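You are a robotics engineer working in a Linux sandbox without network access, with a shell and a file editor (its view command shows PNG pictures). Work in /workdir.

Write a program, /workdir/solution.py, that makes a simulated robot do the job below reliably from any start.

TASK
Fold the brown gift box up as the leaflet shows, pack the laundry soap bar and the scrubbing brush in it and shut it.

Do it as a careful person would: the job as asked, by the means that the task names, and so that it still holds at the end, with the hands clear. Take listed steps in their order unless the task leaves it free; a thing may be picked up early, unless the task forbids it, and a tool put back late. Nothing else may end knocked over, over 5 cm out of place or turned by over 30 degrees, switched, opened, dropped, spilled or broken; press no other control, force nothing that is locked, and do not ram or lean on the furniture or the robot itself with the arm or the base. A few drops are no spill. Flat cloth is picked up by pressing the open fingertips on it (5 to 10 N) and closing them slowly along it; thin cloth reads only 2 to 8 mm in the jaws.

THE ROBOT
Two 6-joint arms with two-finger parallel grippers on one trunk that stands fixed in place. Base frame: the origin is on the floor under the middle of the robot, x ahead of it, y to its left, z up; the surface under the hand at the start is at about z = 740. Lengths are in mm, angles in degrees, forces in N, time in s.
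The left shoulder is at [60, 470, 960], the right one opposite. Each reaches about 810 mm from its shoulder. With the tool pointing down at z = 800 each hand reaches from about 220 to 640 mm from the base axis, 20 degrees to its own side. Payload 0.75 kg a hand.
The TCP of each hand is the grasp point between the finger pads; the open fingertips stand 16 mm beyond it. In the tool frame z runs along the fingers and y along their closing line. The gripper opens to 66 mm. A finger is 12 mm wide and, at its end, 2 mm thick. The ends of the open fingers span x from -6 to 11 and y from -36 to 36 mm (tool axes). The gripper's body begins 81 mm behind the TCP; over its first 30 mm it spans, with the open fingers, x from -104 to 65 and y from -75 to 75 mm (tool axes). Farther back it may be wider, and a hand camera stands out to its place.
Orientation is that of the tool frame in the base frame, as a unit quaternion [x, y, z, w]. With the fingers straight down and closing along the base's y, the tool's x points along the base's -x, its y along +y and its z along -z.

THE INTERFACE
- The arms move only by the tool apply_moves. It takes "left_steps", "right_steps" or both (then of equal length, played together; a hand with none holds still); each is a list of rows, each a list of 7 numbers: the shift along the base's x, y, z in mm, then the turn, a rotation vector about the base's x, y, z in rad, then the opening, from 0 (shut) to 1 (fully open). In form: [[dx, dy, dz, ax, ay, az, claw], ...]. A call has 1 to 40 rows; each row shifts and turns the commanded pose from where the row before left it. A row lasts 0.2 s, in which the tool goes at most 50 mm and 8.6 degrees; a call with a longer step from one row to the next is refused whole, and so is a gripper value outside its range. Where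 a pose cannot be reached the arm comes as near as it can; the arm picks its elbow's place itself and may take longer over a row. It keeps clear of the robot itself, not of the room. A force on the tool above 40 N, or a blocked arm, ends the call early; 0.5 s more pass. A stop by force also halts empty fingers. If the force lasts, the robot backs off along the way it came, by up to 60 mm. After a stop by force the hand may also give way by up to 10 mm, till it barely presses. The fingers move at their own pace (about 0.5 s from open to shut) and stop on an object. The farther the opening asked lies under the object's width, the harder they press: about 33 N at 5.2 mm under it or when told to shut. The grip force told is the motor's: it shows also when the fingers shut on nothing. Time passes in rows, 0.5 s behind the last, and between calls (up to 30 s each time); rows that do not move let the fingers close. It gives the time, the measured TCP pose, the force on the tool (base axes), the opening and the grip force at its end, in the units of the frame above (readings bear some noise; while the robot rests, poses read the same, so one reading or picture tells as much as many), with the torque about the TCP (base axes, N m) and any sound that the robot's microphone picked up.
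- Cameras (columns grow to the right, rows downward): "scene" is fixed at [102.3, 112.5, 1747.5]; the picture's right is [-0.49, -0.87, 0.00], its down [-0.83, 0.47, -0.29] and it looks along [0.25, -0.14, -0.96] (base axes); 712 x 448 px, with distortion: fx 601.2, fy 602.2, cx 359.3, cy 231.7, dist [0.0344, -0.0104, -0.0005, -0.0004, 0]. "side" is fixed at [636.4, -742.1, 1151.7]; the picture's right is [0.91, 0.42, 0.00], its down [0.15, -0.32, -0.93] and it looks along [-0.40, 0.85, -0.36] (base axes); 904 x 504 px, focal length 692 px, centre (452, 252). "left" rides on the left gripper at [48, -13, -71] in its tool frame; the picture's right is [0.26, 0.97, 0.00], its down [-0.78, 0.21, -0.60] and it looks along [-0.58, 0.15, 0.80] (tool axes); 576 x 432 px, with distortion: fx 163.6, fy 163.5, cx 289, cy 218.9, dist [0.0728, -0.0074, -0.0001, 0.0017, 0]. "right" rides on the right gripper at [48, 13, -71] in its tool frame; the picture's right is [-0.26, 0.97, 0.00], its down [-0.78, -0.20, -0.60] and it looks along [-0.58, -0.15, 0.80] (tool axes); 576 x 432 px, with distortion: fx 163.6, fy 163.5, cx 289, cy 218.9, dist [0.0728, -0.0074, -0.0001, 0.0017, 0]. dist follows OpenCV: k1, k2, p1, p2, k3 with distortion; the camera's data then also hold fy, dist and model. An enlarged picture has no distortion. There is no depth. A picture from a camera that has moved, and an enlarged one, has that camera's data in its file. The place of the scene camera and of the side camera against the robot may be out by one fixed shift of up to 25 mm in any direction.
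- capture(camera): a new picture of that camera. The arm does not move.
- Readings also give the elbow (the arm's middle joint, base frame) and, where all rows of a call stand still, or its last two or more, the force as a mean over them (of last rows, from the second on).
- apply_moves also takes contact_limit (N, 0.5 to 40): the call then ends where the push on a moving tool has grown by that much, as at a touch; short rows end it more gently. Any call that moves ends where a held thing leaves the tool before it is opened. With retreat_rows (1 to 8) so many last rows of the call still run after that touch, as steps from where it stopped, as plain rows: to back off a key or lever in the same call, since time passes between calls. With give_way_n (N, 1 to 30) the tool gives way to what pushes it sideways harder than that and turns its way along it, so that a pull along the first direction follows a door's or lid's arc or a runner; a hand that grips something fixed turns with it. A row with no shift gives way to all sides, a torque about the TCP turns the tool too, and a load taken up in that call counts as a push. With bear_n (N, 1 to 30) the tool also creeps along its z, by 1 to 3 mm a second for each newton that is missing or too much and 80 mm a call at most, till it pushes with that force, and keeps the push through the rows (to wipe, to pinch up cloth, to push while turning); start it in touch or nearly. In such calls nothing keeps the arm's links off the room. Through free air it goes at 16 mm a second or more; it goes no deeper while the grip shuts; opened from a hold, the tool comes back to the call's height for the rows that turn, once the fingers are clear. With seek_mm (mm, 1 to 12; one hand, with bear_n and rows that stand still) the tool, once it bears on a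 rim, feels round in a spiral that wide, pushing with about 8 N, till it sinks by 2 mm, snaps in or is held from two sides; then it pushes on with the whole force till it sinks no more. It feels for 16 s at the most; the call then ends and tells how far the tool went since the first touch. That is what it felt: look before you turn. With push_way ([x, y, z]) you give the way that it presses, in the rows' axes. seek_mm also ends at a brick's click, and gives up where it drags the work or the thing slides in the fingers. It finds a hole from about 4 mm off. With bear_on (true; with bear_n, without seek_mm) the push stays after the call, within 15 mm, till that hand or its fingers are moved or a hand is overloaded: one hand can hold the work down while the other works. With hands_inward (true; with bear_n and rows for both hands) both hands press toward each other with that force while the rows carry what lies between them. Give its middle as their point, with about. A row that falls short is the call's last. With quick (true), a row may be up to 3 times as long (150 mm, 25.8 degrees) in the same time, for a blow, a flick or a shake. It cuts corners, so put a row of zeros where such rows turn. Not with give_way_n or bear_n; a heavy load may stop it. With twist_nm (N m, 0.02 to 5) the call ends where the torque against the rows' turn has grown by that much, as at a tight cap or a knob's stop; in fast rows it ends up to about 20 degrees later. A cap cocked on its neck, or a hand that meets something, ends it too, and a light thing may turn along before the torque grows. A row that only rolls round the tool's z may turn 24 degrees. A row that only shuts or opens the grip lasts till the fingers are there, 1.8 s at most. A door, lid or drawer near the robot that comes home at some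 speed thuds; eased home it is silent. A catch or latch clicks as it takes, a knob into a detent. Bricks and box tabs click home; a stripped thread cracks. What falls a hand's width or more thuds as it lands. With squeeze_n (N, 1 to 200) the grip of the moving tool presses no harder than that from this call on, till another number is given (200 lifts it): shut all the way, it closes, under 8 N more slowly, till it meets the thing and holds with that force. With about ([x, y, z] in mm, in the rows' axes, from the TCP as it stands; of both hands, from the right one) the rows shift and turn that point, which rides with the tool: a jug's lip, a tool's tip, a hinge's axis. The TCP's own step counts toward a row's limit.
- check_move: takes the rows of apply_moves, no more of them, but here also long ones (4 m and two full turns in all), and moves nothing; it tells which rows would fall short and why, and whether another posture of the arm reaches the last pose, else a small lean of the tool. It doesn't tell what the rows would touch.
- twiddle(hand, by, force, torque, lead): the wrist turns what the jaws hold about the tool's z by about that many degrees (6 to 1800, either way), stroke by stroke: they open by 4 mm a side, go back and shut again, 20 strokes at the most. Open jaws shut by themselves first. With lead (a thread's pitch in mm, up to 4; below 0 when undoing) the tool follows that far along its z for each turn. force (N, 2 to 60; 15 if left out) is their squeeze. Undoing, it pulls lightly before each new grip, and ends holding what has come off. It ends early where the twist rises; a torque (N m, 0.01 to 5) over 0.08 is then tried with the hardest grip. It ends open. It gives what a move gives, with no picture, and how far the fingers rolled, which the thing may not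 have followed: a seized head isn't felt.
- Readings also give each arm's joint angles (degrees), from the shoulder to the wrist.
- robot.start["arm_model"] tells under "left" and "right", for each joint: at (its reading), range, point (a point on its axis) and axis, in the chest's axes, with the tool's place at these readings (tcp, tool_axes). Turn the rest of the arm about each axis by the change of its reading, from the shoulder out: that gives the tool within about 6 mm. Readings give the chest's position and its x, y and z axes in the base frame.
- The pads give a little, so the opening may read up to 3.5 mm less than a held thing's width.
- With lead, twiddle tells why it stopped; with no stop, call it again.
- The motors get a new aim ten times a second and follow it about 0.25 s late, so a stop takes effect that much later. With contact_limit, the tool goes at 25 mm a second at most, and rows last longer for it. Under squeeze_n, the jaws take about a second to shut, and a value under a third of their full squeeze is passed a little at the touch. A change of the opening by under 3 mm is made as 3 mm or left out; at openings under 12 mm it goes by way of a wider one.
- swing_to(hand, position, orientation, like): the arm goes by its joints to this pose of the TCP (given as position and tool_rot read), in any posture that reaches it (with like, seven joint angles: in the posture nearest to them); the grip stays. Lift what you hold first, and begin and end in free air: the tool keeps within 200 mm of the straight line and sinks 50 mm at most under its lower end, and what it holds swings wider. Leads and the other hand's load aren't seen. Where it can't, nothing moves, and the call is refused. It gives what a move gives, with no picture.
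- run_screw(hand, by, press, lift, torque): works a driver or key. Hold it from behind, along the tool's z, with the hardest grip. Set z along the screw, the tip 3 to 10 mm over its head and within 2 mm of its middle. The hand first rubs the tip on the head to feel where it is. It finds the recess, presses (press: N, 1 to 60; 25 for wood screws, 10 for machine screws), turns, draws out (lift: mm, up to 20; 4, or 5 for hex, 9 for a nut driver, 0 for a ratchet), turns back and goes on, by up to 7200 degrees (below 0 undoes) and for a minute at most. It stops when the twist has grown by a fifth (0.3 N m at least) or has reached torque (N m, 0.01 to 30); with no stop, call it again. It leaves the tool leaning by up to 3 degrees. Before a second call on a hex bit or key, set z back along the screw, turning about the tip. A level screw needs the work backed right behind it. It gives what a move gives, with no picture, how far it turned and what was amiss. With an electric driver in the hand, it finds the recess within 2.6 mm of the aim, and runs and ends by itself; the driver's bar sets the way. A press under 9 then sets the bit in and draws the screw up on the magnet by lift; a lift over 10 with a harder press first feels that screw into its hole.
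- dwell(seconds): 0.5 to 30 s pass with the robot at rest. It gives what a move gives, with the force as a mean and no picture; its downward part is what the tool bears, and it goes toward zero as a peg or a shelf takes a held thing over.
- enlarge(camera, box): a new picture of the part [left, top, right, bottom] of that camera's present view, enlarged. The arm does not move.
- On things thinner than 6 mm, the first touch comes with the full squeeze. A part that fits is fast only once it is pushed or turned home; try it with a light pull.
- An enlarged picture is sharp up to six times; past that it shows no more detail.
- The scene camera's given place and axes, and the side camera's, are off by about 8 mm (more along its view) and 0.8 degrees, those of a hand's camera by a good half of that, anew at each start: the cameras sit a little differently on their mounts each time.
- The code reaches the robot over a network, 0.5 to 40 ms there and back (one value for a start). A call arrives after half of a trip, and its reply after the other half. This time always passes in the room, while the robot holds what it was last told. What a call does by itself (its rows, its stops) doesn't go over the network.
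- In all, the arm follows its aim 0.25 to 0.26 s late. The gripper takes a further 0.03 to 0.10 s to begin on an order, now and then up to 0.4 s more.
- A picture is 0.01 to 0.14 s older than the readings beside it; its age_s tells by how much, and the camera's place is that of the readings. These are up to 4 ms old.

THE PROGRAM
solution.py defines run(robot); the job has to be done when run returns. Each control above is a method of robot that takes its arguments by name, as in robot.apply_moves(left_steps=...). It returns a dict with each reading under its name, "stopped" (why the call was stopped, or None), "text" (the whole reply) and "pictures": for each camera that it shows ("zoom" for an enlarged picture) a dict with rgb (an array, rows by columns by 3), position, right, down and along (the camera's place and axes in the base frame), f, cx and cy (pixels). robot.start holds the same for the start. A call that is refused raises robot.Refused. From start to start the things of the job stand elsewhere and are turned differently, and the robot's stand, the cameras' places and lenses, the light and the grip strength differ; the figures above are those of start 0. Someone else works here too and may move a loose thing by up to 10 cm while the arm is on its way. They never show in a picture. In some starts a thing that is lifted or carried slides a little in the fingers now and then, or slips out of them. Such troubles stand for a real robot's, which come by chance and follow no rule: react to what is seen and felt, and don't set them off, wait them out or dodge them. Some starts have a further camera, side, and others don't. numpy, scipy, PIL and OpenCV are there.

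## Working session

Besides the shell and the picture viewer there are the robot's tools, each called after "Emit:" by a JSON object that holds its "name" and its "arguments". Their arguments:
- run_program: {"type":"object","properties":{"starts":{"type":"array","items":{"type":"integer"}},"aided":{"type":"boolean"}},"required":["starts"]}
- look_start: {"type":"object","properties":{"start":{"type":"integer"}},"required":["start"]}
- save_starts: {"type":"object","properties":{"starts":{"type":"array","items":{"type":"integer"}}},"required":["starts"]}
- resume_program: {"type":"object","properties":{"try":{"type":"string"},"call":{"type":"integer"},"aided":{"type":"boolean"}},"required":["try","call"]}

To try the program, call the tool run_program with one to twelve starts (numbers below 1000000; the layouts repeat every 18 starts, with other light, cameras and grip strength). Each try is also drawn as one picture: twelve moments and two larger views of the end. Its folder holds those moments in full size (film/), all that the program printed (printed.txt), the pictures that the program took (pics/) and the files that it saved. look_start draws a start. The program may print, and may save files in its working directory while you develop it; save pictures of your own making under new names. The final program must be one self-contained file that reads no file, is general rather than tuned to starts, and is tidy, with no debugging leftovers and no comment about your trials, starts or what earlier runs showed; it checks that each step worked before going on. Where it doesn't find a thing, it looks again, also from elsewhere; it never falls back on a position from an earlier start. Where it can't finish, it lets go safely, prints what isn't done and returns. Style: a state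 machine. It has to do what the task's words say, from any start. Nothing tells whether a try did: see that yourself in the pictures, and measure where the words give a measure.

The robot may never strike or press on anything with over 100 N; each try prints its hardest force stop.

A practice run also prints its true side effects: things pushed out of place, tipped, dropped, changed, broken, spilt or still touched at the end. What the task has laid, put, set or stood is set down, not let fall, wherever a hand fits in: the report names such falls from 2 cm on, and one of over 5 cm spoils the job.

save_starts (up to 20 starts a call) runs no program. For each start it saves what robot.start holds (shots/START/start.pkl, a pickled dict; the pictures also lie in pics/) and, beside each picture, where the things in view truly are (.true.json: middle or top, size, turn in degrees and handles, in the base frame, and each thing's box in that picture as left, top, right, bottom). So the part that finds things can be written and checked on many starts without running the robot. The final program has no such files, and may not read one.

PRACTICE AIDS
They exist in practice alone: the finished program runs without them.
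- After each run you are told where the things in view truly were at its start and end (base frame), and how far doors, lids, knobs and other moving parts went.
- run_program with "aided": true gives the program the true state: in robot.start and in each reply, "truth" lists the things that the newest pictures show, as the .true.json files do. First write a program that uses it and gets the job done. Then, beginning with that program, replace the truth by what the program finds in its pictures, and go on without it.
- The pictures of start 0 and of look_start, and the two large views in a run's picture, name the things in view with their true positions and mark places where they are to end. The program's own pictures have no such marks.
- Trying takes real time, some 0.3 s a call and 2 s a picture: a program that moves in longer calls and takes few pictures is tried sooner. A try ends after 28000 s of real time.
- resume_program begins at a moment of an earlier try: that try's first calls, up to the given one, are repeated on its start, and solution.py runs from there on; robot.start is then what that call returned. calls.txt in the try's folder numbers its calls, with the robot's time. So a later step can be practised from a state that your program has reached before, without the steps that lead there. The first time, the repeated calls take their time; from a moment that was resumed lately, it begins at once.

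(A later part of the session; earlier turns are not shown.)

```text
truly, at the end (base frame, mm): brown gift box middle [368.0, -6.0, 741.0], turned -30.0 degrees; laundry soap bar middle [406.0, -16.0, 757.0], turned -120.0 degrees; brown gift box inside top [369.0, -4.0, 743.0], turned -30.0 degrees; scrubbing brush middle [346.0, 17.0, 758.0], turned 61.0 degrees; brown gift box wall top middle [332.0, -69.0, 799.0], turned to 88.6 degrees (shut 90.0, open 0.0); brown gift box left lid wing middle [296.0, 41.0, 773.0], turned to 92.5 degrees (shut 90.0, open 0.0); brown gift box left back ear middle [351.0, 89.0, 770.0], turned to 89.5 degrees (shut 90.0, open 0.0); brown gift box left side middle [289.0, 40.0, 770.0], turned to 89.7 degrees (shut 90.0, open 0.0); brown gift box front wall middle [330.0, -72.0, 770.0], turned to 89.5 degrees (shut 90.0, open 0.0); brown gift box inner wall middle [334.0, -66.0, 771.0], turned to 90.7 degrees (shut 90.0, open 0.0); brown gift box left front ear middle [278.0, -38.0, 770.0], turned to 89.6 degrees (shut 90.0, open 0.0); brown gift box lid flap middle [336.0, -62.0, 768.0], turned to 85.1 degrees (shut 90.0, open 0.0); brown gift box lid middle [372.0, 1.0, 795.0], turned to 94.7 degrees (shut 90.0, open 0.0); brown gift box right front ear middle [386.0, -100.0, 770.0], turned to 89.6 degrees (shut 90.0, open 0.0); brown gift box back wall middle [407.0, 62.0, 770.0], turned to 87.9 degrees (shut 90.0, open 0.0); brown gift box right back ear middle [459.0, 27.0, 770.0], turned to 89.6 degrees (shut 90.0, open 0.0)
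truly, parts that move: brown gift box left back ear turns from 90 (shut) to 0 (open) degrees: 0 at the start, -74.5 to 172 on the way, 89.5 at the end; brown gift box left side turns from 90 (shut) to 0 (open) degrees: 0 at the start, 0 to 160.9 on the way, 89.7 at the end; brown gift box back wall turns from 90 (shut) to 0 (open) degrees: -0 at the start, -1.5 to 90.5 on the way, 87.9 at the end; brown gift box left lid wing turns from 90 (shut) to 0 (open) degrees: 0 at the start, 0 to 172 on the way, 92.5 at the end; brown gift box left front ear turns from 90 (shut) to 0 (open) degrees: -0 at the start, -77.4 to 172 on the way, 89.6 at the end; brown gift box lid turns from 90 (shut) to 0 (open) degrees: 0 at the start, -0.9 to 94.7 on the way, 94.7 at the end; brown gift box front wall turns from 90 (shut) to 0 (open) degrees: -0 at the start, -0.1 to 90.6 on the way, 89.5 at the end; brown gift box wall top turns from 90 (shut) to 0 (open) degrees: -0 at the start, -0.7 to 97.1 on the way, 88.6 at the end

start 60: the program ran to its end; ended at 966 s after 732 calls; force stops 0; side effects: none; picture: runs/075_start60/film.png
truly, at the start (base frame, mm): brown gift box middle [366.0, 19.0, 741.0], turned -17.0 degrees; laundry soap bar middle [292.0, -232.0, 754.0], turned 177.0 degrees; brown gift box inside top [367.0, 21.0, 743.0], turned -17.0 degrees; scrubbing brush middle [474.0, -276.0, 755.0], turned -43.0 degrees; brown gift box left side middle [251.0, 54.0, 741.0], turned to 0.0 degrees (shut 90.0, open 0.0); brown gift box left front ear middle [221.0, -44.0, 741.0], turned to -0.0 degrees (shut 90.0, open 0.0); brown gift box inner wall middle [317.0, -142.0, 741.0], turned to -0.0 degrees (shut 90.0, open 0.0); brown gift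 box left back ear middle [281.0, 152.0, 741.0], turned to 0.0 degrees (shut 90.0, open 0.0); brown gift box front wall middle [335.0, -81.0, 741.0], turned to -0.0 degrees (shut 90.0, open 0.0); brown gift box wall top middle [326.0, -112.0, 741.0], turned to -0.0 degrees (shut 90.0, open 0.0); brown gift box back wall middle [397.0, 120.0, 741.0], turned to -0.0 degrees (shut 90.0, open 0.0); brown gift box right front ear middle [451.0, -114.0, 741.0], turned to -0.0 degrees (shut 90.0, open 0.0); brown gift box right side middle [481.0, -16.0, 741.0], turned to -0.0 degrees (shut 90.0, open 0.0); brown gift box left lid wing middle [323.0, 251.0, 741.0], turned to 0.0 degrees (shut 90.0, open 0.0); brown gift box right back ear middle [511.0, 82.0, 741.0], turned to 0.0 degrees (shut 90.0, open 0.0); brown gift box lid middle [426.0, 216.0, 741.0], turned to 0.0 degrees (shut 90.0, open 0.0)
truly, at the end (base frame, mm): brown gift box middle [340.0, 1.0, 741.0], turned -27.0 degrees; laundry soap bar middle [370.0, -13.0, 757.0], turned -114.0 degrees; brown gift box inside top [341.0, 3.0, 743.0], turned -27.0 degrees; scrubbing brush middle [315.0, 22.0, 758.0], turned -116.0 degrees; brown gift box wall top middle [307.0, -64.0, 798.0], turned to 90.8 degrees (shut 90.0, open 0.0); brown gift box left back ear middle [319.0, 94.0, 769.0], turned to 90.0 degrees (shut 90.0, open 0.0); brown gift box left lid wing middle [265.0, 45.0, 773.0], turned to 91.4 degrees (shut 90.0, open 0.0); brown gift box left side middle [259.0, 43.0, 770.0], turned to 91.3 degrees (shut 90.0, open 0.0); brown gift box front wall middle [305.0, -67.0, 770.0], turned to 89.5 degrees (shut 90.0, open 0.0); brown gift box inner wall middle [308.0, -61.0, 770.0], turned to 88.5 degrees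 (shut 90.0, open 0.0); brown gift box left front ear middle [252.0, -36.0, 769.0], turned to 89.6 degrees (shut 90.0, open 0.0); brown gift box lid flap middle [310.0, -57.0, 768.0], turned to 85.1 degrees (shut 90.0, open 0.0); brown gift box lid middle [343.0, 7.0, 795.0], turned to 94.7 degrees (shut 90.0, open 0.0); brown gift box right front ear middle [362.0, -93.0, 770.0], turned to 89.6 degrees (shut 90.0, open 0.0); brown gift box back wall middle [376.0, 70.0, 770.0], turned to 87.9 degrees (shut 90.0, open 0.0); brown gift box right back ear middle [429.0, 38.0, 770.0], turned to 89.6 degrees (shut 90.0, open 0.0)
truly, parts that move: brown gift box left side turns from 90 (shut) to 0 (open) degrees: 0 at the start, 0 to 161.4 on the way, 91.3 at the end; brown gift box left front ear turns from 90 (shut) to 0 (open) degrees: -0 at the start, -71.9 to 172 on the way, 89.6 at the end; brown gift box inner wall turns from 90 (shut) to 0 (open) degrees: -0 at the start, -0 to 111 on the way, 88.5 at the end; brown gift box left back ear turns from 90 (shut) to 0 (open) degrees: 0 at the start, -72 to 172 on the way, 90 at the end; brown gift box front wall turns from 90 (shut) to 0 (open) degrees: -0 at the start, -0.1 to 90.5 on the way, 89.5 at the end; brown gift box wall top turns from 90 (shut) to 0 (open) degrees: -0 at the start, -0.6 to 92.7 on the way, 90.8 at the end; brown gift box back wall turns from 90 (shut) to 0 (open) degrees: -0 at the start, -2.1 to 90.6 on the way, 87.9 at the end; brown gift box right front ear turns from 90 (shut) to 0 (open) degrees: -0 at the start, -64 to 172 on the way, 89.6 at the end

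start 61: the program ran to its end; ended at 1209 s after 900 calls; force stops 0; side effects: none; picture: runs/075_start61/film.png
truly, at the start (base frame, mm): brown gift box middle [450.0, 24.0, 741.0], turned -2.0 degrees; laundry soap bar middle [411.0, -309.0, 754.0], turned -38.0 degrees; brown gift box inside top [450.0, 26.0, 743.0], turned -2.0 degrees; scrubbing brush middle [617.0, -281.0, 755.0], turned -100.0 degrees; brown gift box left back ear middle [333.0, 130.0, 741.0], turned to 0.0 degrees (shut 90.0, open 0.0); brown gift box left side middle [330.0, 28.0, 741.0], turned to 0.0 degrees (shut 90.0, open 0.0); brown gift box inner wall middle [444.0, -145.0, 741.0], turned to -0.0 degrees (shut 90.0, open 0.0); brown gift box back wall middle [453.0, 129.0, 741.0], turned to -0.0 degrees (shut 90.0, open 0.0); brown gift box wall top middle [445.0, -113.0, 741.0], turned to -0.0 degrees (shut 90.0, open 0.0); brown gift box left lid wing middle [348.0, 236.0, 741.0], turned to 0.0 degrees (shut 90.0, open 0.0); brown gift box left front ear middle [326.0, -75.0, 741.0], turned to -0.0 degrees (shut 90.0, open 0.0); brown gift box front wall middle [446.0, -81.0, 741.0], turned to -0.0 degrees (shut 90.0, open 0.0); brown gift box lid middle [456.0, 229.0, 741.0], turned to 0.0 degrees (shut 90.0, open 0.0); brown gift box right front ear middle [566.0, -83.0, 741.0], turned to -0.0 degrees (shut 90.0, open 0.0); brown gift box right back ear middle [573.0, 123.0, 741.0], turned to 0.0 degrees (shut 90.0, open 0.0); brown gift box right side middle [570.0, 20.0, 741.0], turned to -0.0 degrees (shut 90.0, open 0.0)
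truly, at the end (base frame, mm): brown gift box middle [438.0, 2.0, 741.0], turned -30.0 degrees; laundry soap bar middle [469.0, -14.0, 757.0], turned 61.0 degrees; brown gift box inside top [439.0, 3.0, 743.0], turned -30.0 degrees; scrubbing brush middle [418.0, 26.0, 758.0], turned -120.0 degrees; brown gift box wall top middle [402.0, -62.0, 798.0], turned to 93.7 degrees (shut 90.0, open 0.0); brown gift box left lid wing middle [366.0, 49.0, 773.0], turned to 91.4 degrees (shut 90.0, open 0.0); brown gift box left side middle [359.0, 48.0, 770.0], turned to 90.3 degrees (shut 90.0, open 0.0); brown gift box left back ear middle [422.0, 97.0, 770.0], turned to 89.5 degrees (shut 90.0, open 0.0); brown gift box front wall middle [400.0, -64.0, 770.0], turned to 89.5 degrees (shut 90.0, open 0.0); brown gift box left front ear middle [348.0, -31.0, 770.0], turned to 89.6 degrees (shut 90.0, open 0.0); brown gift box inner wall middle [404.0, -58.0, 770.0], turned to 85.6 degrees (shut 90.0, open 0.0); brown gift box lid flap middle [406.0, -54.0, 768.0], turned to 85.1 degrees (shut 90.0, open 0.0); brown gift box lid middle [442.0, 8.0, 795.0], turned to 94.7 degrees (shut 90.0, open 0.0); brown gift box right front ear middle [455.0, -92.0, 769.0], turned to 89.6 degrees (shut 90.0, open 0.0); brown gift box back wall middle [477.0, 69.0, 770.0], turned to 87.9 degrees (shut 90.0, open 0.0); brown gift box right lid wing middle [515.0, -37.0, 773.0], turned to 94.3 degrees (shut 90.0, open 0.0)
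truly, parts that move: brown gift box left back ear turns from 90 (shut) to 0 (open) degrees: 0 at the start, -77.7 to 172 on the way, 89.5 at the end; brown gift box left side turns from 90 (shut) to 0 (open) degrees: 0 at the start, 0 to 161.1 on the way, 90.3 at the end; brown gift box inner wall turns from 90 (shut) to 0 (open) degrees: -0 at the start, -0 to 110.7 on the way, 85.6 at the end; brown gift box back wall turns from 90 (shut) to 0 (open) degrees: -0 at the start, -1.6 to 90.4 on the way, 87.9 at the end; brown gift box wall top turns from 90 (shut) to 0 (open) degrees: -0 at the start, -0.4 to 97.3 on the way, 93.7 at the end; brown gift box left lid wing turns from 90 (shut) to 0 (open) degrees: 0 at the start, 0 to 172 on the way, 91.4 at the end; brown gift box left front ear turns from 90 (shut) to 0 (open) degrees: -0 at the start, -77.7 to 172 on the way, 89.6 at the end; brown gift box front wall turns from 90 (shut) to 0 (open) degrees: -0 at the start, -0.1 to 90.6 on the way, 89.5 at the end

start 62: the program ran to its end; ended at 1004 s after 760 calls; force stops 1, the hardest at 40 N; side effects: none; picture: runs/075_start62/film.png
truly, at the start (base frame, mm): brown gift box middle [372.0, -11.0, 741.0], turned -12.0 degrees; laundry soap bar middle [309.0, -364.0, 754.0], turned -177.0 degrees; brown gift box inside top [372.0, -9.0, 743.0], turned -12.0 degrees; scrubbing brush middle [487.0, -254.0, 755.0], turned -123.0 degrees; brown gift box back wall middle [394.0, 92.0, 741.0], turned to -0.0 degrees (shut 90.0, open 0.0); brown gift box inner wall middle [337.0, -175.0, 741.0], turned to -0.0 degrees (shut 90.0, open 0.0); brown gift box left side middle [254.0, 15.0, 741.0], turned to 0.0 degrees (shut 90.0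, open 0.0); brown gift box left back ear middle [276.0, 115.0, 741.0], turned to 0.0 degrees (shut 90.0, open 0.0); brown gift box wall top middle [343.0, -145.0, 741.0], turned to -0.0 degrees (shut 90.0, open 0.0); brown gift box front wall middle [350.0, -114.0, 741.0], turned to -0.0 degrees (shut 90.0, open 0.0); brown gift box right side middle [489.0, -36.0, 741.0], turned to -0.0 degrees (shut 90.0, open 0.0); brown gift box right back ear middle [511.0, 65.0, 741.0], turned to 0.0 degrees (shut 90.0, open 0.0); brown gift box lid middle [415.0, 190.0, 741.0], turned to 0.0 degrees (shut 90.0, open 0.0); brown gift box left front ear middle [233.0, -86.0, 741.0], turned to -0.0 degrees (shut 90.0, open 0.0); brown gift box left lid wing middle [309.0, 216.0, 741.0], turned to 0.0 degrees (shut 90.0, open 0.0); brown gift box right front ear middle [468.0, -136.0, 741.0], turned to -0.0 degrees (shut 90.0, open 0.0)
truly, at the end (base frame, mm): brown gift box middle [372.0, 3.0, 741.0], turned -30.0 degrees; laundry soap bar middle [405.0, -7.0, 757.0], turned -118.0 degrees; brown gift box inside top [373.0, 4.0, 743.0], turned -30.0 degrees; scrubbing brush middle [345.0, 24.0, 758.0], turned -121.0 degrees; brown gift box wall top middle [335.0, -61.0, 798.0], turned to 93.0 degrees (shut 90.0, open 0.0); brown gift box left lid wing middle [300.0, 50.0, 773.0], turned to 91.8 degrees (shut 90.0, open 0.0); brown gift box left back ear middle [356.0, 97.0, 769.0], turned to 89.6 degrees (shut 90.0, open 0.0); brown gift box left side middle [293.0, 48.0, 770.0], turned to 91.1 degrees (shut 90.0, open 0.0); brown gift box front wall middle [334.0, -64.0, 770.0], turned to 89.5 degrees (shut 90.0, open 0.0); brown gift box inner wall middle [337.0, -58.0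, 770.0], turned to 86.2 degrees (shut 90.0, open 0.0); brown gift box left front ear middle [282.0, -30.0, 769.0], turned to 89.6 degrees (shut 90.0, open 0.0); brown gift box lid flap middle [340.0, -54.0, 768.0], turned to 85.2 degrees (shut 90.0, open 0.0); brown gift box right front ear middle [389.0, -92.0, 770.0], turned to 89.6 degrees (shut 90.0, open 0.0); brown gift box lid middle [376.0, 9.0, 795.0], turned to 94.6 degrees (shut 90.0, open 0.0); brown gift box back wall middle [411.0, 70.0, 770.0], turned to 87.9 degrees (shut 90.0, open 0.0); brown gift box right lid wing middle [449.0, -36.0, 773.0], turned to 93.8 degrees (shut 90.0, open 0.0)
truly, parts that move: brown gift box back wall turns from 90 (shut) to 0 (open) degrees: -0 at the start, -1.4 to 90.5 on the way, 87.9 at the end; brown gift box inner wall turns from 90 (shut) to 0 (open) degrees: -0 at the start, -0 to 109.9 on the way, 86.2 at the end; brown gift box left side turns from 90 (shut) to 0 (open) degrees: 0 at the start, 0 to 155.3 on the way, 91.1 at the end; brown gift box left back ear turns from 90 (shut) to 0 (open) degrees: 0 at the start, -53.2 to 172 on the way, 89.6 at the end; brown gift box wall top turns from 90 (shut) to 0 (open) degrees: -0 at the start, -0 to 97.6 on the way, 93 at the end; brown gift box front wall turns from 90 (shut) to 0 (open) degrees: -0 at the start, -0.1 to 90.6 on the way, 89.5 at the end; brown gift box right side turns from 90 (shut) to 0 (open) degrees: -0 at the start, -0 to 158.7 on the way, 90.6 at the end; brown gift box right back ear turns from 90 (shut) to 0 (open) degrees: 0 at the start, -70.3 to 172 on the way, 91.1 at the end

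start 64: the program ran to its end; ended at 1054 s after 785 calls; force stops 0; side effects: none; picture: runs/075_start64/film.png
truly, at the start (base frame, mm): brown gift box middle [368.0, 22.0, 741.0], turned -15.0 degrees; laundry soap bar middle [268.0, -358.0, 754.0], turned -53.0 degrees; brown gift box inside top [368.0, 24.0, 743.0], turned -15.0 degrees; scrubbing brush middle [528.0, -373.0, 755.0], turned 176.0 degrees; brown gift box left side middle [252.0, 53.0, 741.0], turned to 0.0 degrees (shut 90.0, open 0.0); brown gift box back wall middle [395.0, 124.0, 741.0], turned to -0.0 degrees (shut 90.0, open 0.0); brown gift box front wall middle [341.0, -80.0, 741.0], turned to -0.0 degrees (shut 90.0, open 0.0); brown gift box left back ear middle [279.0, 152.0, 741.0], turned to 0.0 degrees (shut 90.0, open 0.0); brown gift box right side middle [484.0, -9.0, 741.0], turned to -0.0 degrees (shut 90.0, open 0.0); brown gift box wall top middle [332.0, -110.0, 741.0], turned to -0.0 degrees (shut 90.0, open 0.0); brown gift box left front ear middle [225.0, -46.0, 741.0], turned to -0.0 degrees (shut 90.0, open 0.0); brown gift box right back ear middle [511.0, 90.0, 741.0], turned to 0.0 degrees (shut 90.0, open 0.0); brown gift box inner wall middle [324.0, -141.0, 741.0], turned to -0.0 degrees (shut 90.0, open 0.0); brown gift box right front ear middle [457.0, -108.0, 741.0], turned to -0.0 degrees (shut 90.0, open 0.0); brown gift box lid middle [422.0, 220.0, 741.0], turned to 0.0 degrees (shut 90.0, open 0.0); brown gift box left lid wing middle [317.0, 252.0, 741.0], turned to 0.0 degrees (shut 90.0, open 0.0)
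truly, at the end (base frame, mm): brown gift box middle [339.0, -82.0, 741.0], turned -21.0 degrees; laundry soap bar middle [373.0, -84.0, 757.0], turned 70.0 degrees; brown gift box inside top [340.0, -80.0, 743.0], turned -21.0 degrees; scrubbing brush middle [308.0, -67.0, 758.0], turned -111.0 degrees; brown gift box left back ear middle [307.0, 9.0, 770.0], turned to 89.5 degrees (shut 90.0, open 0.0); brown gift box wall top middle [313.0, -150.0, 798.0], turned to 94.0 degrees (shut 90.0, open 0.0); brown gift box left lid wing middle [261.0, -47.0, 774.0], turned to 95.7 degrees (shut 90.0, open 0.0); brown gift box left side middle [254.0, -49.0, 770.0], turned to 90.2 degrees (shut 90.0, open 0.0); brown gift box left front ear middle [255.0, -128.0, 770.0], turned to 89.6 degrees (shut 90.0, open 0.0); brown gift box back wall middle [367.0, -9.0, 770.0], turned to 87.9 degrees (shut 90.0, open 0.0); brown gift box front wall middle [312.0, -153.0, 770.0], turned to 89.5 degrees (shut 90.0, open 0.0); brown gift box inner wall middle [314.0, -147.0, 770.0], turned to 85.3 degrees (shut 90.0, open 0.0); brown gift box lid middle [341.0, -75.0, 795.0], turned to 94.6 degrees (shut 90.0, open 0.0); brown gift box lid flap middle [316.0, -142.0, 768.0], turned to 85.2 degrees (shut 90.0, open 0.0); brown gift box right front ear middle [371.0, -172.0, 770.0], turned to 89.6 degrees (shut 90.0, open 0.0); brown gift box right back ear middle [423.0, -35.0, 770.0], turned to 89.5 degrees (shut 90.0, open 0.0)
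truly, parts that move: brown gift box left side turns from 90 (shut) to 0 (open) degrees: 0 at the start, 0 to 159.3 on the way, 90.2 at the end; brown gift box back wall turns from 90 (shut) to 0 (open) degrees: -0 at the start, -1.8 to 90.5 on the way, 87.9 at the end; brown gift box front wall turns from 90 (shut) to 0 (open) degrees: -0 at the start, -0.3 to 90.5 on the way, 89.5 at the end; brown gift box left back ear turns from 90 (shut) to 0 (open) degrees: 0 at the start, -72 to 172 on the way, 89.5 at the end; brown gift box right side turns from 90 (shut) to 0 (open) degrees: -0 at the start, -0 to 158.6 on the way, 89.8 at the end; brown gift box wall top turns from 90 (shut) to 0 (open) degrees: -0 at the start, -0.2 to 97.4 on the way, 94 at the end; brown gift box left front ear turns from 90 (shut) to 0 (open) degrees: -0 at the start, -65.5 to 172 on the way, 89.6 at the end; brown gift box right back ear turns from 90 (shut) to 0 (open) degrees: 0 at the start, -70.1 to 172 on the way, 89.5 at the end

start 65: the program ran to its end; ended at 1095 s after 795 calls; force stops 0; side effects: none; picture: runs/075_start65/film.png
truly, at the start (base frame, mm): brown gift box middle [323.0, 115.0, 741.0], turned -170.0 degrees; laundry soap bar middle [389.0, -311.0, 754.0], turned 79.0 degrees; brown gift box inside top [323.0, 113.0, 743.0], turned -170.0 degrees; scrubbing brush middle [521.0, -266.0, 755.0], turned 75.0 degrees; brown gift box lid flap middle [374.0, -182.0, 741.0], turned to 0.0 degrees (shut 90.0, open 0.0); brown gift box back wall middle [341.0, 11.0, 741.0], turned to -0.0 degrees (shut 90.0, open 0.0); brown gift box left side middle [441.0, 135.0, 741.0], turned to 0.0 degrees (shut 90.0, open 0.0); brown gift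 box right lid wing middle [252.0, -110.0, 741.0], turned to 0.0 degrees (shut 90.0, open 0.0); brown gift box lid middle [358.0, -88.0, 741.0], turned to 0.0 degrees (shut 90.0, open 0.0); brown gift box front wall middle [305.0, 218.0, 741.0], turned to -0.0 degrees (shut 90.0, open 0.0); brown gift box right side middle [204.0, 94.0, 741.0], turned to 0.0 degrees (shut 90.0, open 0.0); brown gift box left back ear middle [459.0, 34.0, 741.0], turned to 0.0 degrees (shut 90.0, open 0.0); brown gift box wall top middle [299.0, 250.0, 741.0], turned to -0.0 degrees (shut 90.0, open 0.0); brown gift box left front ear middle [423.0, 236.0, 741.0], turned to -0.0 degrees (shut 90.0, open 0.0); brown gift box right back ear middle [222.0, -7.0, 741.0], turned to 0.0 degrees (shut 90.0, open 0.0); brown gift box right front ear middle [187.0, 195.0, 741.0], turned to -0.0 degrees (shut 90.0, open 0.0)
truly, at the end (base frame, mm): brown gift box middle [349.0, 1.0, 741.0], turned -149.0 degrees; laundry soap bar middle [325.0, -12.0, 757.0], turned 120.0 degrees; brown gift box inside top [349.0, -1.0, 743.0], turned -149.0 degrees; scrubbing brush middle [382.0, 16.0, 758.0], turned -60.0 degrees; brown gift box wall top middle [311.0, 64.0, 798.0], turned to 91.4 degrees (shut 90.0, open 0.0); brown gift box right back ear middle [333.0, -94.0, 770.0], turned to 89.5 degrees (shut 90.0, open 0.0); brown gift box right lid wing middle [278.0, -47.0, 773.0], turned to 95.6 degrees (shut 90.0, open 0.0); brown gift box right side middle [270.0, -46.0, 770.0], turned to 89.8 degrees (shut 90.0, open 0.0); brown gift box front wall middle [309.0, 67.0, 770.0], turned to 89.5 degrees (shut 90.0, open 0.0); brown gift box inner wall middle [313.0, 60.0, 770.0], turned to 87.9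 degrees (shut 90.0, open 0.0); brown gift box lid flap middle [315.0, 57.0, 768.0], turned to 85.1 degrees (shut 90.0, open 0.0); brown gift box right front ear middle [258.0, 32.0, 770.0], turned to 89.6 degrees (shut 90.0, open 0.0); brown gift box left front ear middle [364.0, 95.0, 770.0], turned to 89.6 degrees (shut 90.0, open 0.0); brown gift box lid middle [352.0, -5.0, 795.0], turned to 94.7 degrees (shut 90.0, open 0.0); brown gift box back wall middle [388.0, -66.0, 770.0], turned to 88.0 degrees (shut 90.0, open 0.0); brown gift box left lid wing middle [424.0, 40.0, 773.0], turned to 94.8 degrees (shut 90.0, open 0.0)
truly, parts that move: brown gift box lid flap turns from 90 (shut) to 0 (open) degrees: 0 at the start, 0 to 111.4 on the way, 85.1 at the end; brown gift box back wall turns from 90 (shut) to 0 (open) degrees: -0 at the start, -3.6 to 90.4 on the way, 88 at the end; brown gift box left side turns from 90 (shut) to 0 (open) degrees: 0 at the start, 0 to 161.4 on the way, 90.1 at the end; brown gift box right lid wing turns from 90 (shut) to 0 (open) degrees: 0 at the start, -0.2 to 172 on the way, 95.6 at the end; brown gift box lid turns from 90 (shut) to 0 (open) degrees: 0 at the start, -2 to 94.7 on the way, 94.7 at the end; brown gift box front wall turns from 90 (shut) to 0 (open) degrees: -0 at the start, -0.1 to 90.6 on the way, 89.5 at the end; brown gift box right side turns from 90 (shut) to 0 (open) degrees: 0 at the start, 0 to 159.1 on the way, 89.8 at the end; brown gift box left back ear turns from 90 (shut) to 0 (open) degrees: 0 at the start, -78.8 to 172 on the way, 89.5 at the end

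start 67: the program ran to its end; ended at 994 s after 750 calls; force stops 0; side effects: none; picture: runs/075_start67/film.png
truly, at the start (base frame, mm): brown gift box middle [284.0, 198.0, 741.0], turned -167.0 degrees; laundry soap bar middle [520.0, -171.0, 754.0], turned -135.0 degrees; brown gift box inside top [284.0, 196.0, 743.0], turned -167.0 degrees; scrubbing brush middle [571.0, 114.0, 755.0], turned 113.0 degrees; leaflet middle [594.0, 404.0, 873.0], turned -49.0 degrees; brown gift box left front ear middle [377.0, 325.0, 741.0], turned to -0.0 degrees (shut 90.0, open 0.0); brown gift box left side middle [401.0, 225.0, 741.0], turned to -0.0 degrees (shut 90.0, open 0.0); brown gift box wall top middle [253.0, 332.0, 741.0], turned to -0.0 degrees (shut 90.0, open 0.0); brown gift box front wall middle [260.0, 300.0, 741.0], turned to -0.0 degrees (shut 90.0, open 0.0); brown gift box inner wall middle [246.0, 362.0, 741.0], turned to -0.0 degrees (shut 90.0, open 0.0); brown gift box left back ear middle [424.0, 125.0, 741.0], turned to 0.0 degrees (shut 90.0, open 0.0); brown gift box back wall middle [307.0, 95.0, 741.0], turned to -0.0 degrees (shut 90.0, open 0.0); brown gift box right front ear middle [143.0, 271.0, 741.0], turned to -0.0 degrees (shut 90.0, open 0.0)
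truly, at the end (base frame, mm): brown gift box middle [419.0, 18.0, 741.0], turned -140.0 degrees; laundry soap bar middle [396.0, -2.0, 757.0], turned -52.0 degrees; brown gift box inside top [420.0, 17.0, 743.0], turned -140.0 degrees; scrubbing brush middle [451.0, 35.0, 758.0], turned 129.0 degrees; brown gift box wall top middle [372.0, 75.0, 799.0], turned to 88.5 degrees (shut 90.0, open 0.0); brown gift box right lid wing middle [356.0, -40.0, 773.0], turned to 93.4 degrees (shut 90.0, open 0.0); brown gift box right side middle [349.0, -40.0, 770.0], turned to 90.2 degrees (shut 90.0, open 0.0); brown gift box front wall middle [370.0, 78.0, 770.0], turned to 89.5 degrees (shut 90.0, open 0.0); brown gift box right back ear middle [418.0, -78.0, 770.0], turned to 89.5 degrees (shut 90.0, open 0.0); brown gift box inner wall middle [375.0, 72.0, 771.0], turned to 90.8 degrees (shut 90.0, open 0.0); brown gift box lid flap middle [377.0, 69.0, 768.0], turned to 85.1 degrees (shut 90.0, open 0.0); brown gift box left front ear middle [420.0, 115.0, 770.0], turned to 89.6 degrees (shut 90.0, open 0.0); brown gift box right front ear middle [324.0, 35.0, 770.0], turned to 89.6 degrees (shut 90.0, open 0.0); brown gift box lid middle [424.0, 13.0, 795.0], turned to 94.7 degrees (shut 90.0, open 0.0); brown gift box back wall middle [469.0, -41.0, 770.0], turned to 87.9 degrees (shut 90.0, open 0.0); brown gift box left lid wing middle [488.0, 69.0, 773.0], turned to 95.1 degrees (shut 90.0, open 0.0)
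truly, parts that move: brown gift box left front ear turns from 90 (shut) to 0 (open) degrees: -0 at the start, -33.1 to 172 on the way, 89.6 at the end; brown gift box left side turns from 90 (shut) to 0 (open) degrees: -0 at the start, -0 to 150.5 on the way, 89.8 at the end; brown gift box wall top turns from 90 (shut) to 0 (open) degrees: -0 at the start, -0 to 98.2 on the way, 88.5 at the end; brown gift box front wall turns from 90 (shut) to 0 (open) degrees: -0 at the start, -0.1 to 90.5 on the way, 89.5 at the end; brown gift box inner wall turns from 90 (shut) to 0 (open) degrees: -0 at the start, -0 to 109.8 on the way, 90.8 at the end; brown gift box left back ear turns from 90 (shut) to 0 (open) degrees: 0 at the start, -33.4 to 172 on the way, 88.6 at the end; brown gift box back wall turns from 90 (shut) to 0 (open) degrees: -0 at the start, -1.3 to 90.4 on the way, 87.9 at the end; brown gift box right front ear turns from 90 (shut) to 0 (open) degrees: -0 at the start, -78.4 to 172 on the way, 89.6 at the end
```

```bash
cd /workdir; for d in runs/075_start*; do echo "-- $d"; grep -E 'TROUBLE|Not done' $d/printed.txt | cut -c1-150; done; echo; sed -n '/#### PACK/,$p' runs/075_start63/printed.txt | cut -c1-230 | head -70
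```

```text
-- runs/075_start56
-- runs/075_start57
-- runs/075_start58
-- runs/075_start59
-- runs/075_start60
-- runs/075_start61
-- runs/075_start62
   TROUBLE stopped in row 2 (left hand): the force on the tool passed its limit at 40 N (the readings are from after the  t=252 #203 (375,-27,-42) ls=
-- runs/075_start63
   TROUBLE the brush has been moved t=1039 #750 (401,32,-21) 
   TROUBLE the brush has been moved t=1051 #758 (401,32,-21) 
   TROUBLE the brush has been moved t=1086 #781 (401,32,-21) 
   TROUBLE the brush has been moved t=1124 #810 (401,32,-21) 
   TROUBLE the brush has been moved t=1162 #836 (401,32,-21) 
Not done: pack the soap bar and the brush; shut the lid; see that the lid stays shut. Last trouble: the brush has been moved
-- runs/075_start64
-- runs/075_start65
   TROUBLE the soap bar is not between the fingers t=965 #694 (350,-1,-150)  p bar=384,-378,754,-169,0
   TROUBLE the brush is not between the fingers t=982 #709 (350,-1,-150)  brush=551,-369,755,-148,0
-- runs/075_start67
-- runs/075_start73
   TROUBLE stopped in row 7 (right hand): the held thing left the tool; the commanded pose is now the measured one t=984 #709 (362,35,-20)  p bar=606,

#### PACK t=980 #707 (402,31,-21) fw=90 wt=91 iw=89 bw=26? l=-0.7 lf=51 ls=90 lfe=90 lbe=93 llw=95 rs=89 rfe=90 rbe=90 rlw=93? p bar=655,-323,754,-166,0 brush=696,-182,755,119,0 cpu 174
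== Pack soap bar right cost 1.5 z 1,4,-9 tip 33,5,16
   spot 668,-324,15 true 655,-323,754,-166
   sure 0.36 of 378 tip 367,-242,54 F 7,4,-1 A -235,320,307 F -2,-1,3 t=987 #712 (402,31,-21) 
   gripped 48.8 tip 361,-243,11 F 4,4,-3 A -235,320,307 F -0,1,2 t=990 #714 (402,31,-21) 
   glance err 15,2,0 rfe-6
   done t=1007 #728 (401,32,-21) fw=90 wt=91 iw=89 bw=26 l=-0.7 lf=51 ls=90 lfe=90 lbe=93 llw=95 rs=89 rfe=90 rbe=90? rlw=93? p bar=438,25,757,-112,0 brush=696,-182,755,119,0 | err 15,2,-0 rfe-6
== Fetch brush right cost 2.8 z 6,4,-7 tip 333,-81,31
   spot 708,-180,123 true 696,-182,755,119
   drag tip 301,-67,37 F -3,-6,-9 A -234,320,308 F 0,1,2 t=1020 #737 (401,32,-21)  brush=693,-176,769,119,17
   drag tip 286,-95,8 F -6,-9,-2 A -234,320,308 F -1,0,2 t=1021 #738 (401,32,-21)  brush=675,-158,789,134,80
   drag tip 272,-109,8 F -7,-7,-3 A -234,320,308 F -0,1,2 t=1022 #739 (401,32,-21)  brush=676,-159,789,134,78
   drag tip 257,-119,8 F -10,-6,-5 A -234,320,308 F -0,-0,2 t=1024 #740 (401,32,-21)  brush=676,-159,789,134,79
   drag tip 241,-128,8 F -10,-6,-8 A -234,320,308 F 0,-1,1 t=1025 #741 (401,32,-21) 
   drag tip 224,-138,7 F -11,-6,-9 A -234,320,308 F -1,-0,2 t=1026 #742 (401,32,-21) 
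   done t=1034 #747 (401,32,-21) fw=90 wt=91 iw=89 bw=26 l=-0.7 lf=51 ls=90 lfe=90 lbe=93 llw=95 rs=89 rfe=90 rbe=90? rlw=93? p bar=438,25,757,-112,0 brush=676,-159,789,134,79 | err 15,2,-0 rfe-6
== Pack brush right cost 3.0 z -2,4,-9 tip -33,5,16
   spot 724,-168,162 true 676,-159,789,134
   TROUBLE the brush has been moved t=1039 #750 (401,32,-21) 
   done t=1046 #756 (401,32,-21) fw=90 wt=91 iw=89 bw=26 l=-0.7 lf=51 ls=90 lfe=90 lbe=93 llw=95 rs=89 rfe=90 rbe=90? rlw=93? p bar=438,25,757,-112,0 brush=676,-159,789,134,79 | err 15,2,-0 lfe-5 rfe-6
== Fetch brush right cost 3.1 z 6,4,-7 tip 342,-79,31
   spot 712,-152,-174 true 676,-159,789,134
   TROUBLE the brush has been moved t=1051 #758 (401,32,-21) 
   done t=1060 #764 (401,32,-21) fw=90 wt=91 iw=89 bw=26 l=-0.7 lf=51 ls=90 lfe=90 lbe=93 llw=95 rs=89 rfe=90 rbe=90? rlw=93? p bar=438,25,757,-112,0 brush=676,-159,789,134,79 | err 15,3,-0 lfe-5 rfe-6
== Fetch brush right cost 2.8 z 6,4,-7 tip 327,-77,31
   spot 716,-156,180 true 676,-159,789,134
   drag tip 307,-85,8 F -9,-6,-1 A -234,319,307 F -2,0,3 t=1072 #772 (401,32,-21)  brush=731,-207,756,142,0
   drag tip 288,-94,7 F -7,-5,-2 A -234,319,307 F -0,1,3 t=1073 #773 (401,32,-21)  brush=726,-203,755,142,0
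   drag tip 271,-104,7 F -9,-5,-7 A -234,319,307 F -1,0,2 t=1075 #774 (401,32,-21) 
   done t=1082 #779 (401,32,-21) fw=90 wt=91 iw=89 bw=26 l=-0.7 lf=51 ls=90 lfe=90 lbe=93 llw=95 rs=89 rfe=90 rbe=90? rlw=93? p bar=438,25,757,-112,0 brush=726,-203,755,142,0 | err 15,3,-0 lfe-6 rfe-6
== Pack brush right cost 3.0 z -1,5,-9 tip -33,5,16
   spot 744,-204,144 true 726,-203,755,142
   TROUBLE the brush has been moved t=1086 #781 (401,32,-21) 
   done t=1094 #787 (401,32,-21) fw=90 wt=91 iw=89 bw=26 l=-0.7 lf=51 ls=90 lfe=90 lbe=93 llw=95 rs=89 rfe=90 rbe=90? rlw=93? p bar=438,25,757,-112,0 brush=726,-203,755,142,0 | err 15,4,-0 lfe-6 rfe-6
== Fetch brush right cost 3.4 z 6,4,-7 tip 375,-101,31
   spot 740,-204,144 true 726,-203,755,142
   drag tip 354,-105,38 F -3,-4,-15 A -233,317,307 F -0,-0,2 t=1106 #797 (401,32,-21)  brush=727,-203,755,142,0
   drag tip 342,-120,37 F -1,-1,-15 A -233,317,307 F -2,0,3 t=1107 #798 (401,32,-21)  brush=724,-206,760,142,13
   drag tip 316,-137,7 F -5,-6,4 A -233,317,307 F -1,-0,3 t=1108 #799 (401,32,-21)  brush=706,-225,762,134,85
   drag tip 299,-149,7 F -7,-7,-3 A -233,317,307 F -2,-1,3 t=1110 #800 (401,32,-21) 
   drag tip 283,-158,7 F -10,-4,-5 A -233,317,307 F -1,-0,3 t=1111 #801 (401,32,-21) 
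   drag tip 267,-168,7 F -9,-4,-7 A -233,317,307 F -2,-0,2 t=1113 #802 (401,32,-21) 
   done t=1119 #807 (401,32,-21) fw=90 wt=91 iw=89 bw=26 l=-0.7 lf=51 ls=90 lfe=90 lbe=93 llw=95 rs=89 rfe=90 rbe=90? rlw=93? p bar=438,25,757,-112,0 brush=706,-225,762,134,85 | err 15,4,-0 lfe-6 rfe-6
== Pack brush right cost 2.3 z -2,5,-9 tip -33,5,16
   spot 728,-220,138 true 706,-225,762,134
   TROUBLE the brush has been moved t=1124 #810 (401,32,-21) 
   done t=1130 #816 (401,32,-21) fw=90 wt=91 iw=89 bw=26 l=-0.7 lf=51 ls=90 lfe=90 lbe=93 llw=95 rs=89 rfe=90 rbe=90? rlw=93? p bar=438,25,757,-112,0 brush=706,-225,762,134,85 | err 15,4,-0 lfe-6 rfe-6
== Fetch brush right cost 2.8 z 3,5,-8 tip 367,-120,31
   spot 724,-220,138 true 706,-225,762,134
   drag tip 338,-135,10 F -1,-1,-1 A -234,319,307 F -2,1,2 t=1144 #824 (401,32,-21)  brush=736,-202,755,127,180
   drag tip 326,-148,8 F -9,-7,-3 A -234,319,307 F -1,1,3 t=1145 #825 (401,32,-21) 
   drag tip 312,-161,8 F -9,-8,-6 A -234,319,307 F -1,-1,2 t=1146 #826 (401,32,-21) 
   drag tip 298,-174,8 F -11,-8,-10 A -234,319,307 F -1,-1,2 t=1148 #827 (401,32,-21) 
   drag tip 284,-187,8 F -10,-9,-8 A -234,319,307 F -1,-0,2 t=1149 #828 (401,32,-21) 
   done t=1157 #833 (401,32,-21) fw=90 wt=91 iw=89 bw=26 l=-0.7 lf=51 ls=90 lfe=90 lbe=93 llw=95 rs=89 rfe=90 rbe=90? rlw=93? p bar=438,25,757,-112,0 brush=736,-202,755,127,180 | err 15,4,-0 lfe-6 rfe-6
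== Pack brush right cost 2.4 z -2,5,-9 tip -33,5,16
   spot 744,-196,123 true 736,-202,755,127
   TROUBLE the brush has been moved t=1162 #836 (401,32,-21) 
Not done: pack the soap bar and the brush; shut the lid; see that the lid stays shut. Last trouble: the brush has been moved
END t=1164 #838 (401,32,-21) fw=90 wt=91 iw=89 bw=26? l=-0.7 lf=51 ls=90? lfe=90 lbe=93 llw=95 rs=89 rfe=90 rbe=90 rlw=93 p bar=438,25,757,-112,0 brush=736,-202,755,127,180
                                                                                                                                                                                                                                      
```

```bash
cd /workdir; cat dev/cl.py | head -20; python3 dev/cl.py 075_start63 729 740; python3 dev/cl.py 075_start63 789 800; head -12 runs/075_start63/printed.txt | cut -c1-200; ls runs/075_start63/pics | tail -32 | tr '\n' ' '
```

```text
# cl.py RUN a b : per call, both tips (as read) in the true box frame, and true angles that changed
from vt import *
run,a,b=sys.argv[1],int(sys.argv[2]),int(sys.argv[3])
log=pickle.load(open(f'/workdir/runs/{run}/log.pkl','rb')); T={}; old={}
I=lambda v: ','.join(f'{x:.0f}' for x in v)
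off=len(log)-1-max(pickle.load(open(f'/workdir/runs/{run}/marks.pkl','rb')))
first=int(open(f'/workdir/runs/{run}/printed.txt').read().split('END')[1].split('#')[1].split()[0])-(len(log)-1)
for k,(aim,r) in enumerate(log,first):
    for t in r.get('truth') or []: T[t['name'].replace('brown gift box ','')]=t
    if not a<=k<=b or 'left_position' not in r: continue
    B=T['brown gift box']; inv=on_table([*B['centre'][:2],B['yaw']]).inverse(); A={n:T[n]['now'] for n in CREASES if n in T}
    print(k,*[f"{h[0]} {I(inv(pose_of(r,h).tip()))} w{r[h+'_width']:.0f} F {I(-inv.rot@r[h+'_force'])}" for h in HANDS],I([*B['centre'][:2],B['yaw']]),*[f"{''.join(w[0] for w in n.split())}={v:.0f}" for n,v in A.items() if abs(v-old.get(n,999))>0.8]); old=A
729 l -233,324,305 w0 F -0,-0,3 r 283,-97,115 w66 F 3,6,-2 401,32,-21 fw=90 wt=91 iw=89 bw=26 l=-1 lf=51 ls=90 lfe=90 lbe=93 llw=95 rs=89 rfe=90 rbe=90 rlw=93
730 l -233,325,306 w0 F -0,0,2 r 282,-98,108 w66 F -3,-7,3 401,32,-21
732 l -233,325,306 w0 F 0,0,3 r 283,-98,108 w0 F -4,-6,3 401,32,-21
733 l -233,325,306 w0 F 1,0,2 r 331,-74,39 w0 F 5,7,-2 401,32,-21
734 l -233,325,306 w0 F 0,-0,3 r 336,-70,37 w0 F 4,5,-6 401,32,-21
735 l -233,325,306 w0 F -0,0,3 r 336,-68,37 w0 F 3,4,-8 401,32,-21
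736 l -233,325,306 w0 F 0,0,3 r 337,-68,36 w0 F 0,-0,-12 401,32,-21
737 l -233,325,306 w0 F 0,1,2 r 297,-56,35 w0 F -3,-6,-9 401,32,-21
738 l -233,325,306 w0 F -1,0,2 r 283,-83,6 w0 F -6,-9,-2 401,32,-21
739 l -233,325,306 w0 F -0,1,2 r 269,-96,6 w0 F -7,-7,-3 401,32,-21
740 l -233,325,306 w0 F -0,-0,2 r 254,-106,6 w0 F -10,-6,-5 401,32,-21
790 l -233,323,303 w0 F -1,-0,3 r 323,-118,113 w0 F 3,4,-2 401,32,-21 fw=90 wt=91 iw=89 bw=26 l=-1 lf=51 ls=90 lfe=90 lbe=93 llw=95 rs=89 rfe=90 rbe=90 rlw=93
791 l -233,323,303 w0 F -0,0,3 r 365,-88,36 w0 F 5,6,-2 401,32,-21
792 l -233,323,303 w0 F -0,-0,3 r 368,-89,36 w0 F 1,0,-6 401,32,-21
793 l -233,323,303 w0 F -1,-0,2 r 370,-87,36 w0 F 3,4,-7 401,32,-21
794 l -233,323,303 w0 F -2,1,3 r 373,-90,36 w0 F 3,4,-13 401,32,-21
795 l -233,323,303 w0 F -1,0,2 r 376,-92,36 w0 F 2,4,-16 401,32,-21
796 l -233,323,303 w0 F -2,0,3 r 380,-97,36 w0 F 1,2,-16 401,32,-21
797 l -233,323,303 w0 F -0,-0,2 r 349,-93,36 w0 F -3,-4,-15 401,32,-21
798 l -233,323,303 w0 F -2,0,3 r 337,-107,35 w0 F -1,-1,-15 401,32,-21
799 l -234,323,303 w0 F -1,-0,3 r 311,-124,6 w0 F -5,-6,4 401,32,-21
800 l -234,323,303 w0 F -2,-1,3 r 294,-135,6 w0 F -7,-7,-3 401,32,-21
   edge 148,140,44 -796,-220 leaflet 612,296,28
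   done t=5 #4 (405,123,78)  p bar=567,-108,754,-90,0 brush=696,-182,755,119,0 | err 9,6,-0 
   edge 130,130,45 -800,-208 leaflet 608,280,29 soap bar 584,-96,90 brush 716,-168,123
#### CLEAR t=5 #4 (405,123,78)  p bar=567,-108,754,-90,0 brush=696,-182,755,119,0 cpu 3
== Transfer soap bar right cost 2.2 z 0,-5,-9 tip -387,-332,13
   spot 568,-108,90 true 567,-108,754,-90
   sure 0.38 of 450 tip -198,-199,48 F 2,-2,-2 A 258,158,301 F 0,1,-2 t=11 #9 (405,123,78) 
   gripped 49.5 tip -200,-203,14 F 4,-5,-2 A 258,158,301 F 0,-0,-2 t=14 #11 (405,123,78) 
   done t=26 #22 (405,123,78)  p bar=655,-323,754,-166,0 brush=696,-182,755,119,0 | err 10,5,-0 
#### SIDES t=26 #22 (405,123,78)  p bar=655,-323,754,-166,0 brush=696,-182,755,119,0 cpu 4
== Nick right side left cost 0.0 z -1,0,-10 tip 121,0,3
   glance err 10,5,-0 
842_left.json 842_left.png 843_right.json 843_right.png 844_zoom.json 844_zoom.png 846_right.json 846_right.png 862_left.json 862_left.png 863_right.json 863_right.png 864_zoom.json 864_zoom.png 867_right.json 867_right.png 871_left.json 871_left.png 872_right.json 872_right.png 873_zoom.json 873_zoom.png 876_right.json 876_right.png 889_left.json 889_left.png 890_right.json 890_right.png 891_zoom.json 891_zoom.png 894_right.json 894_right.png 
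```

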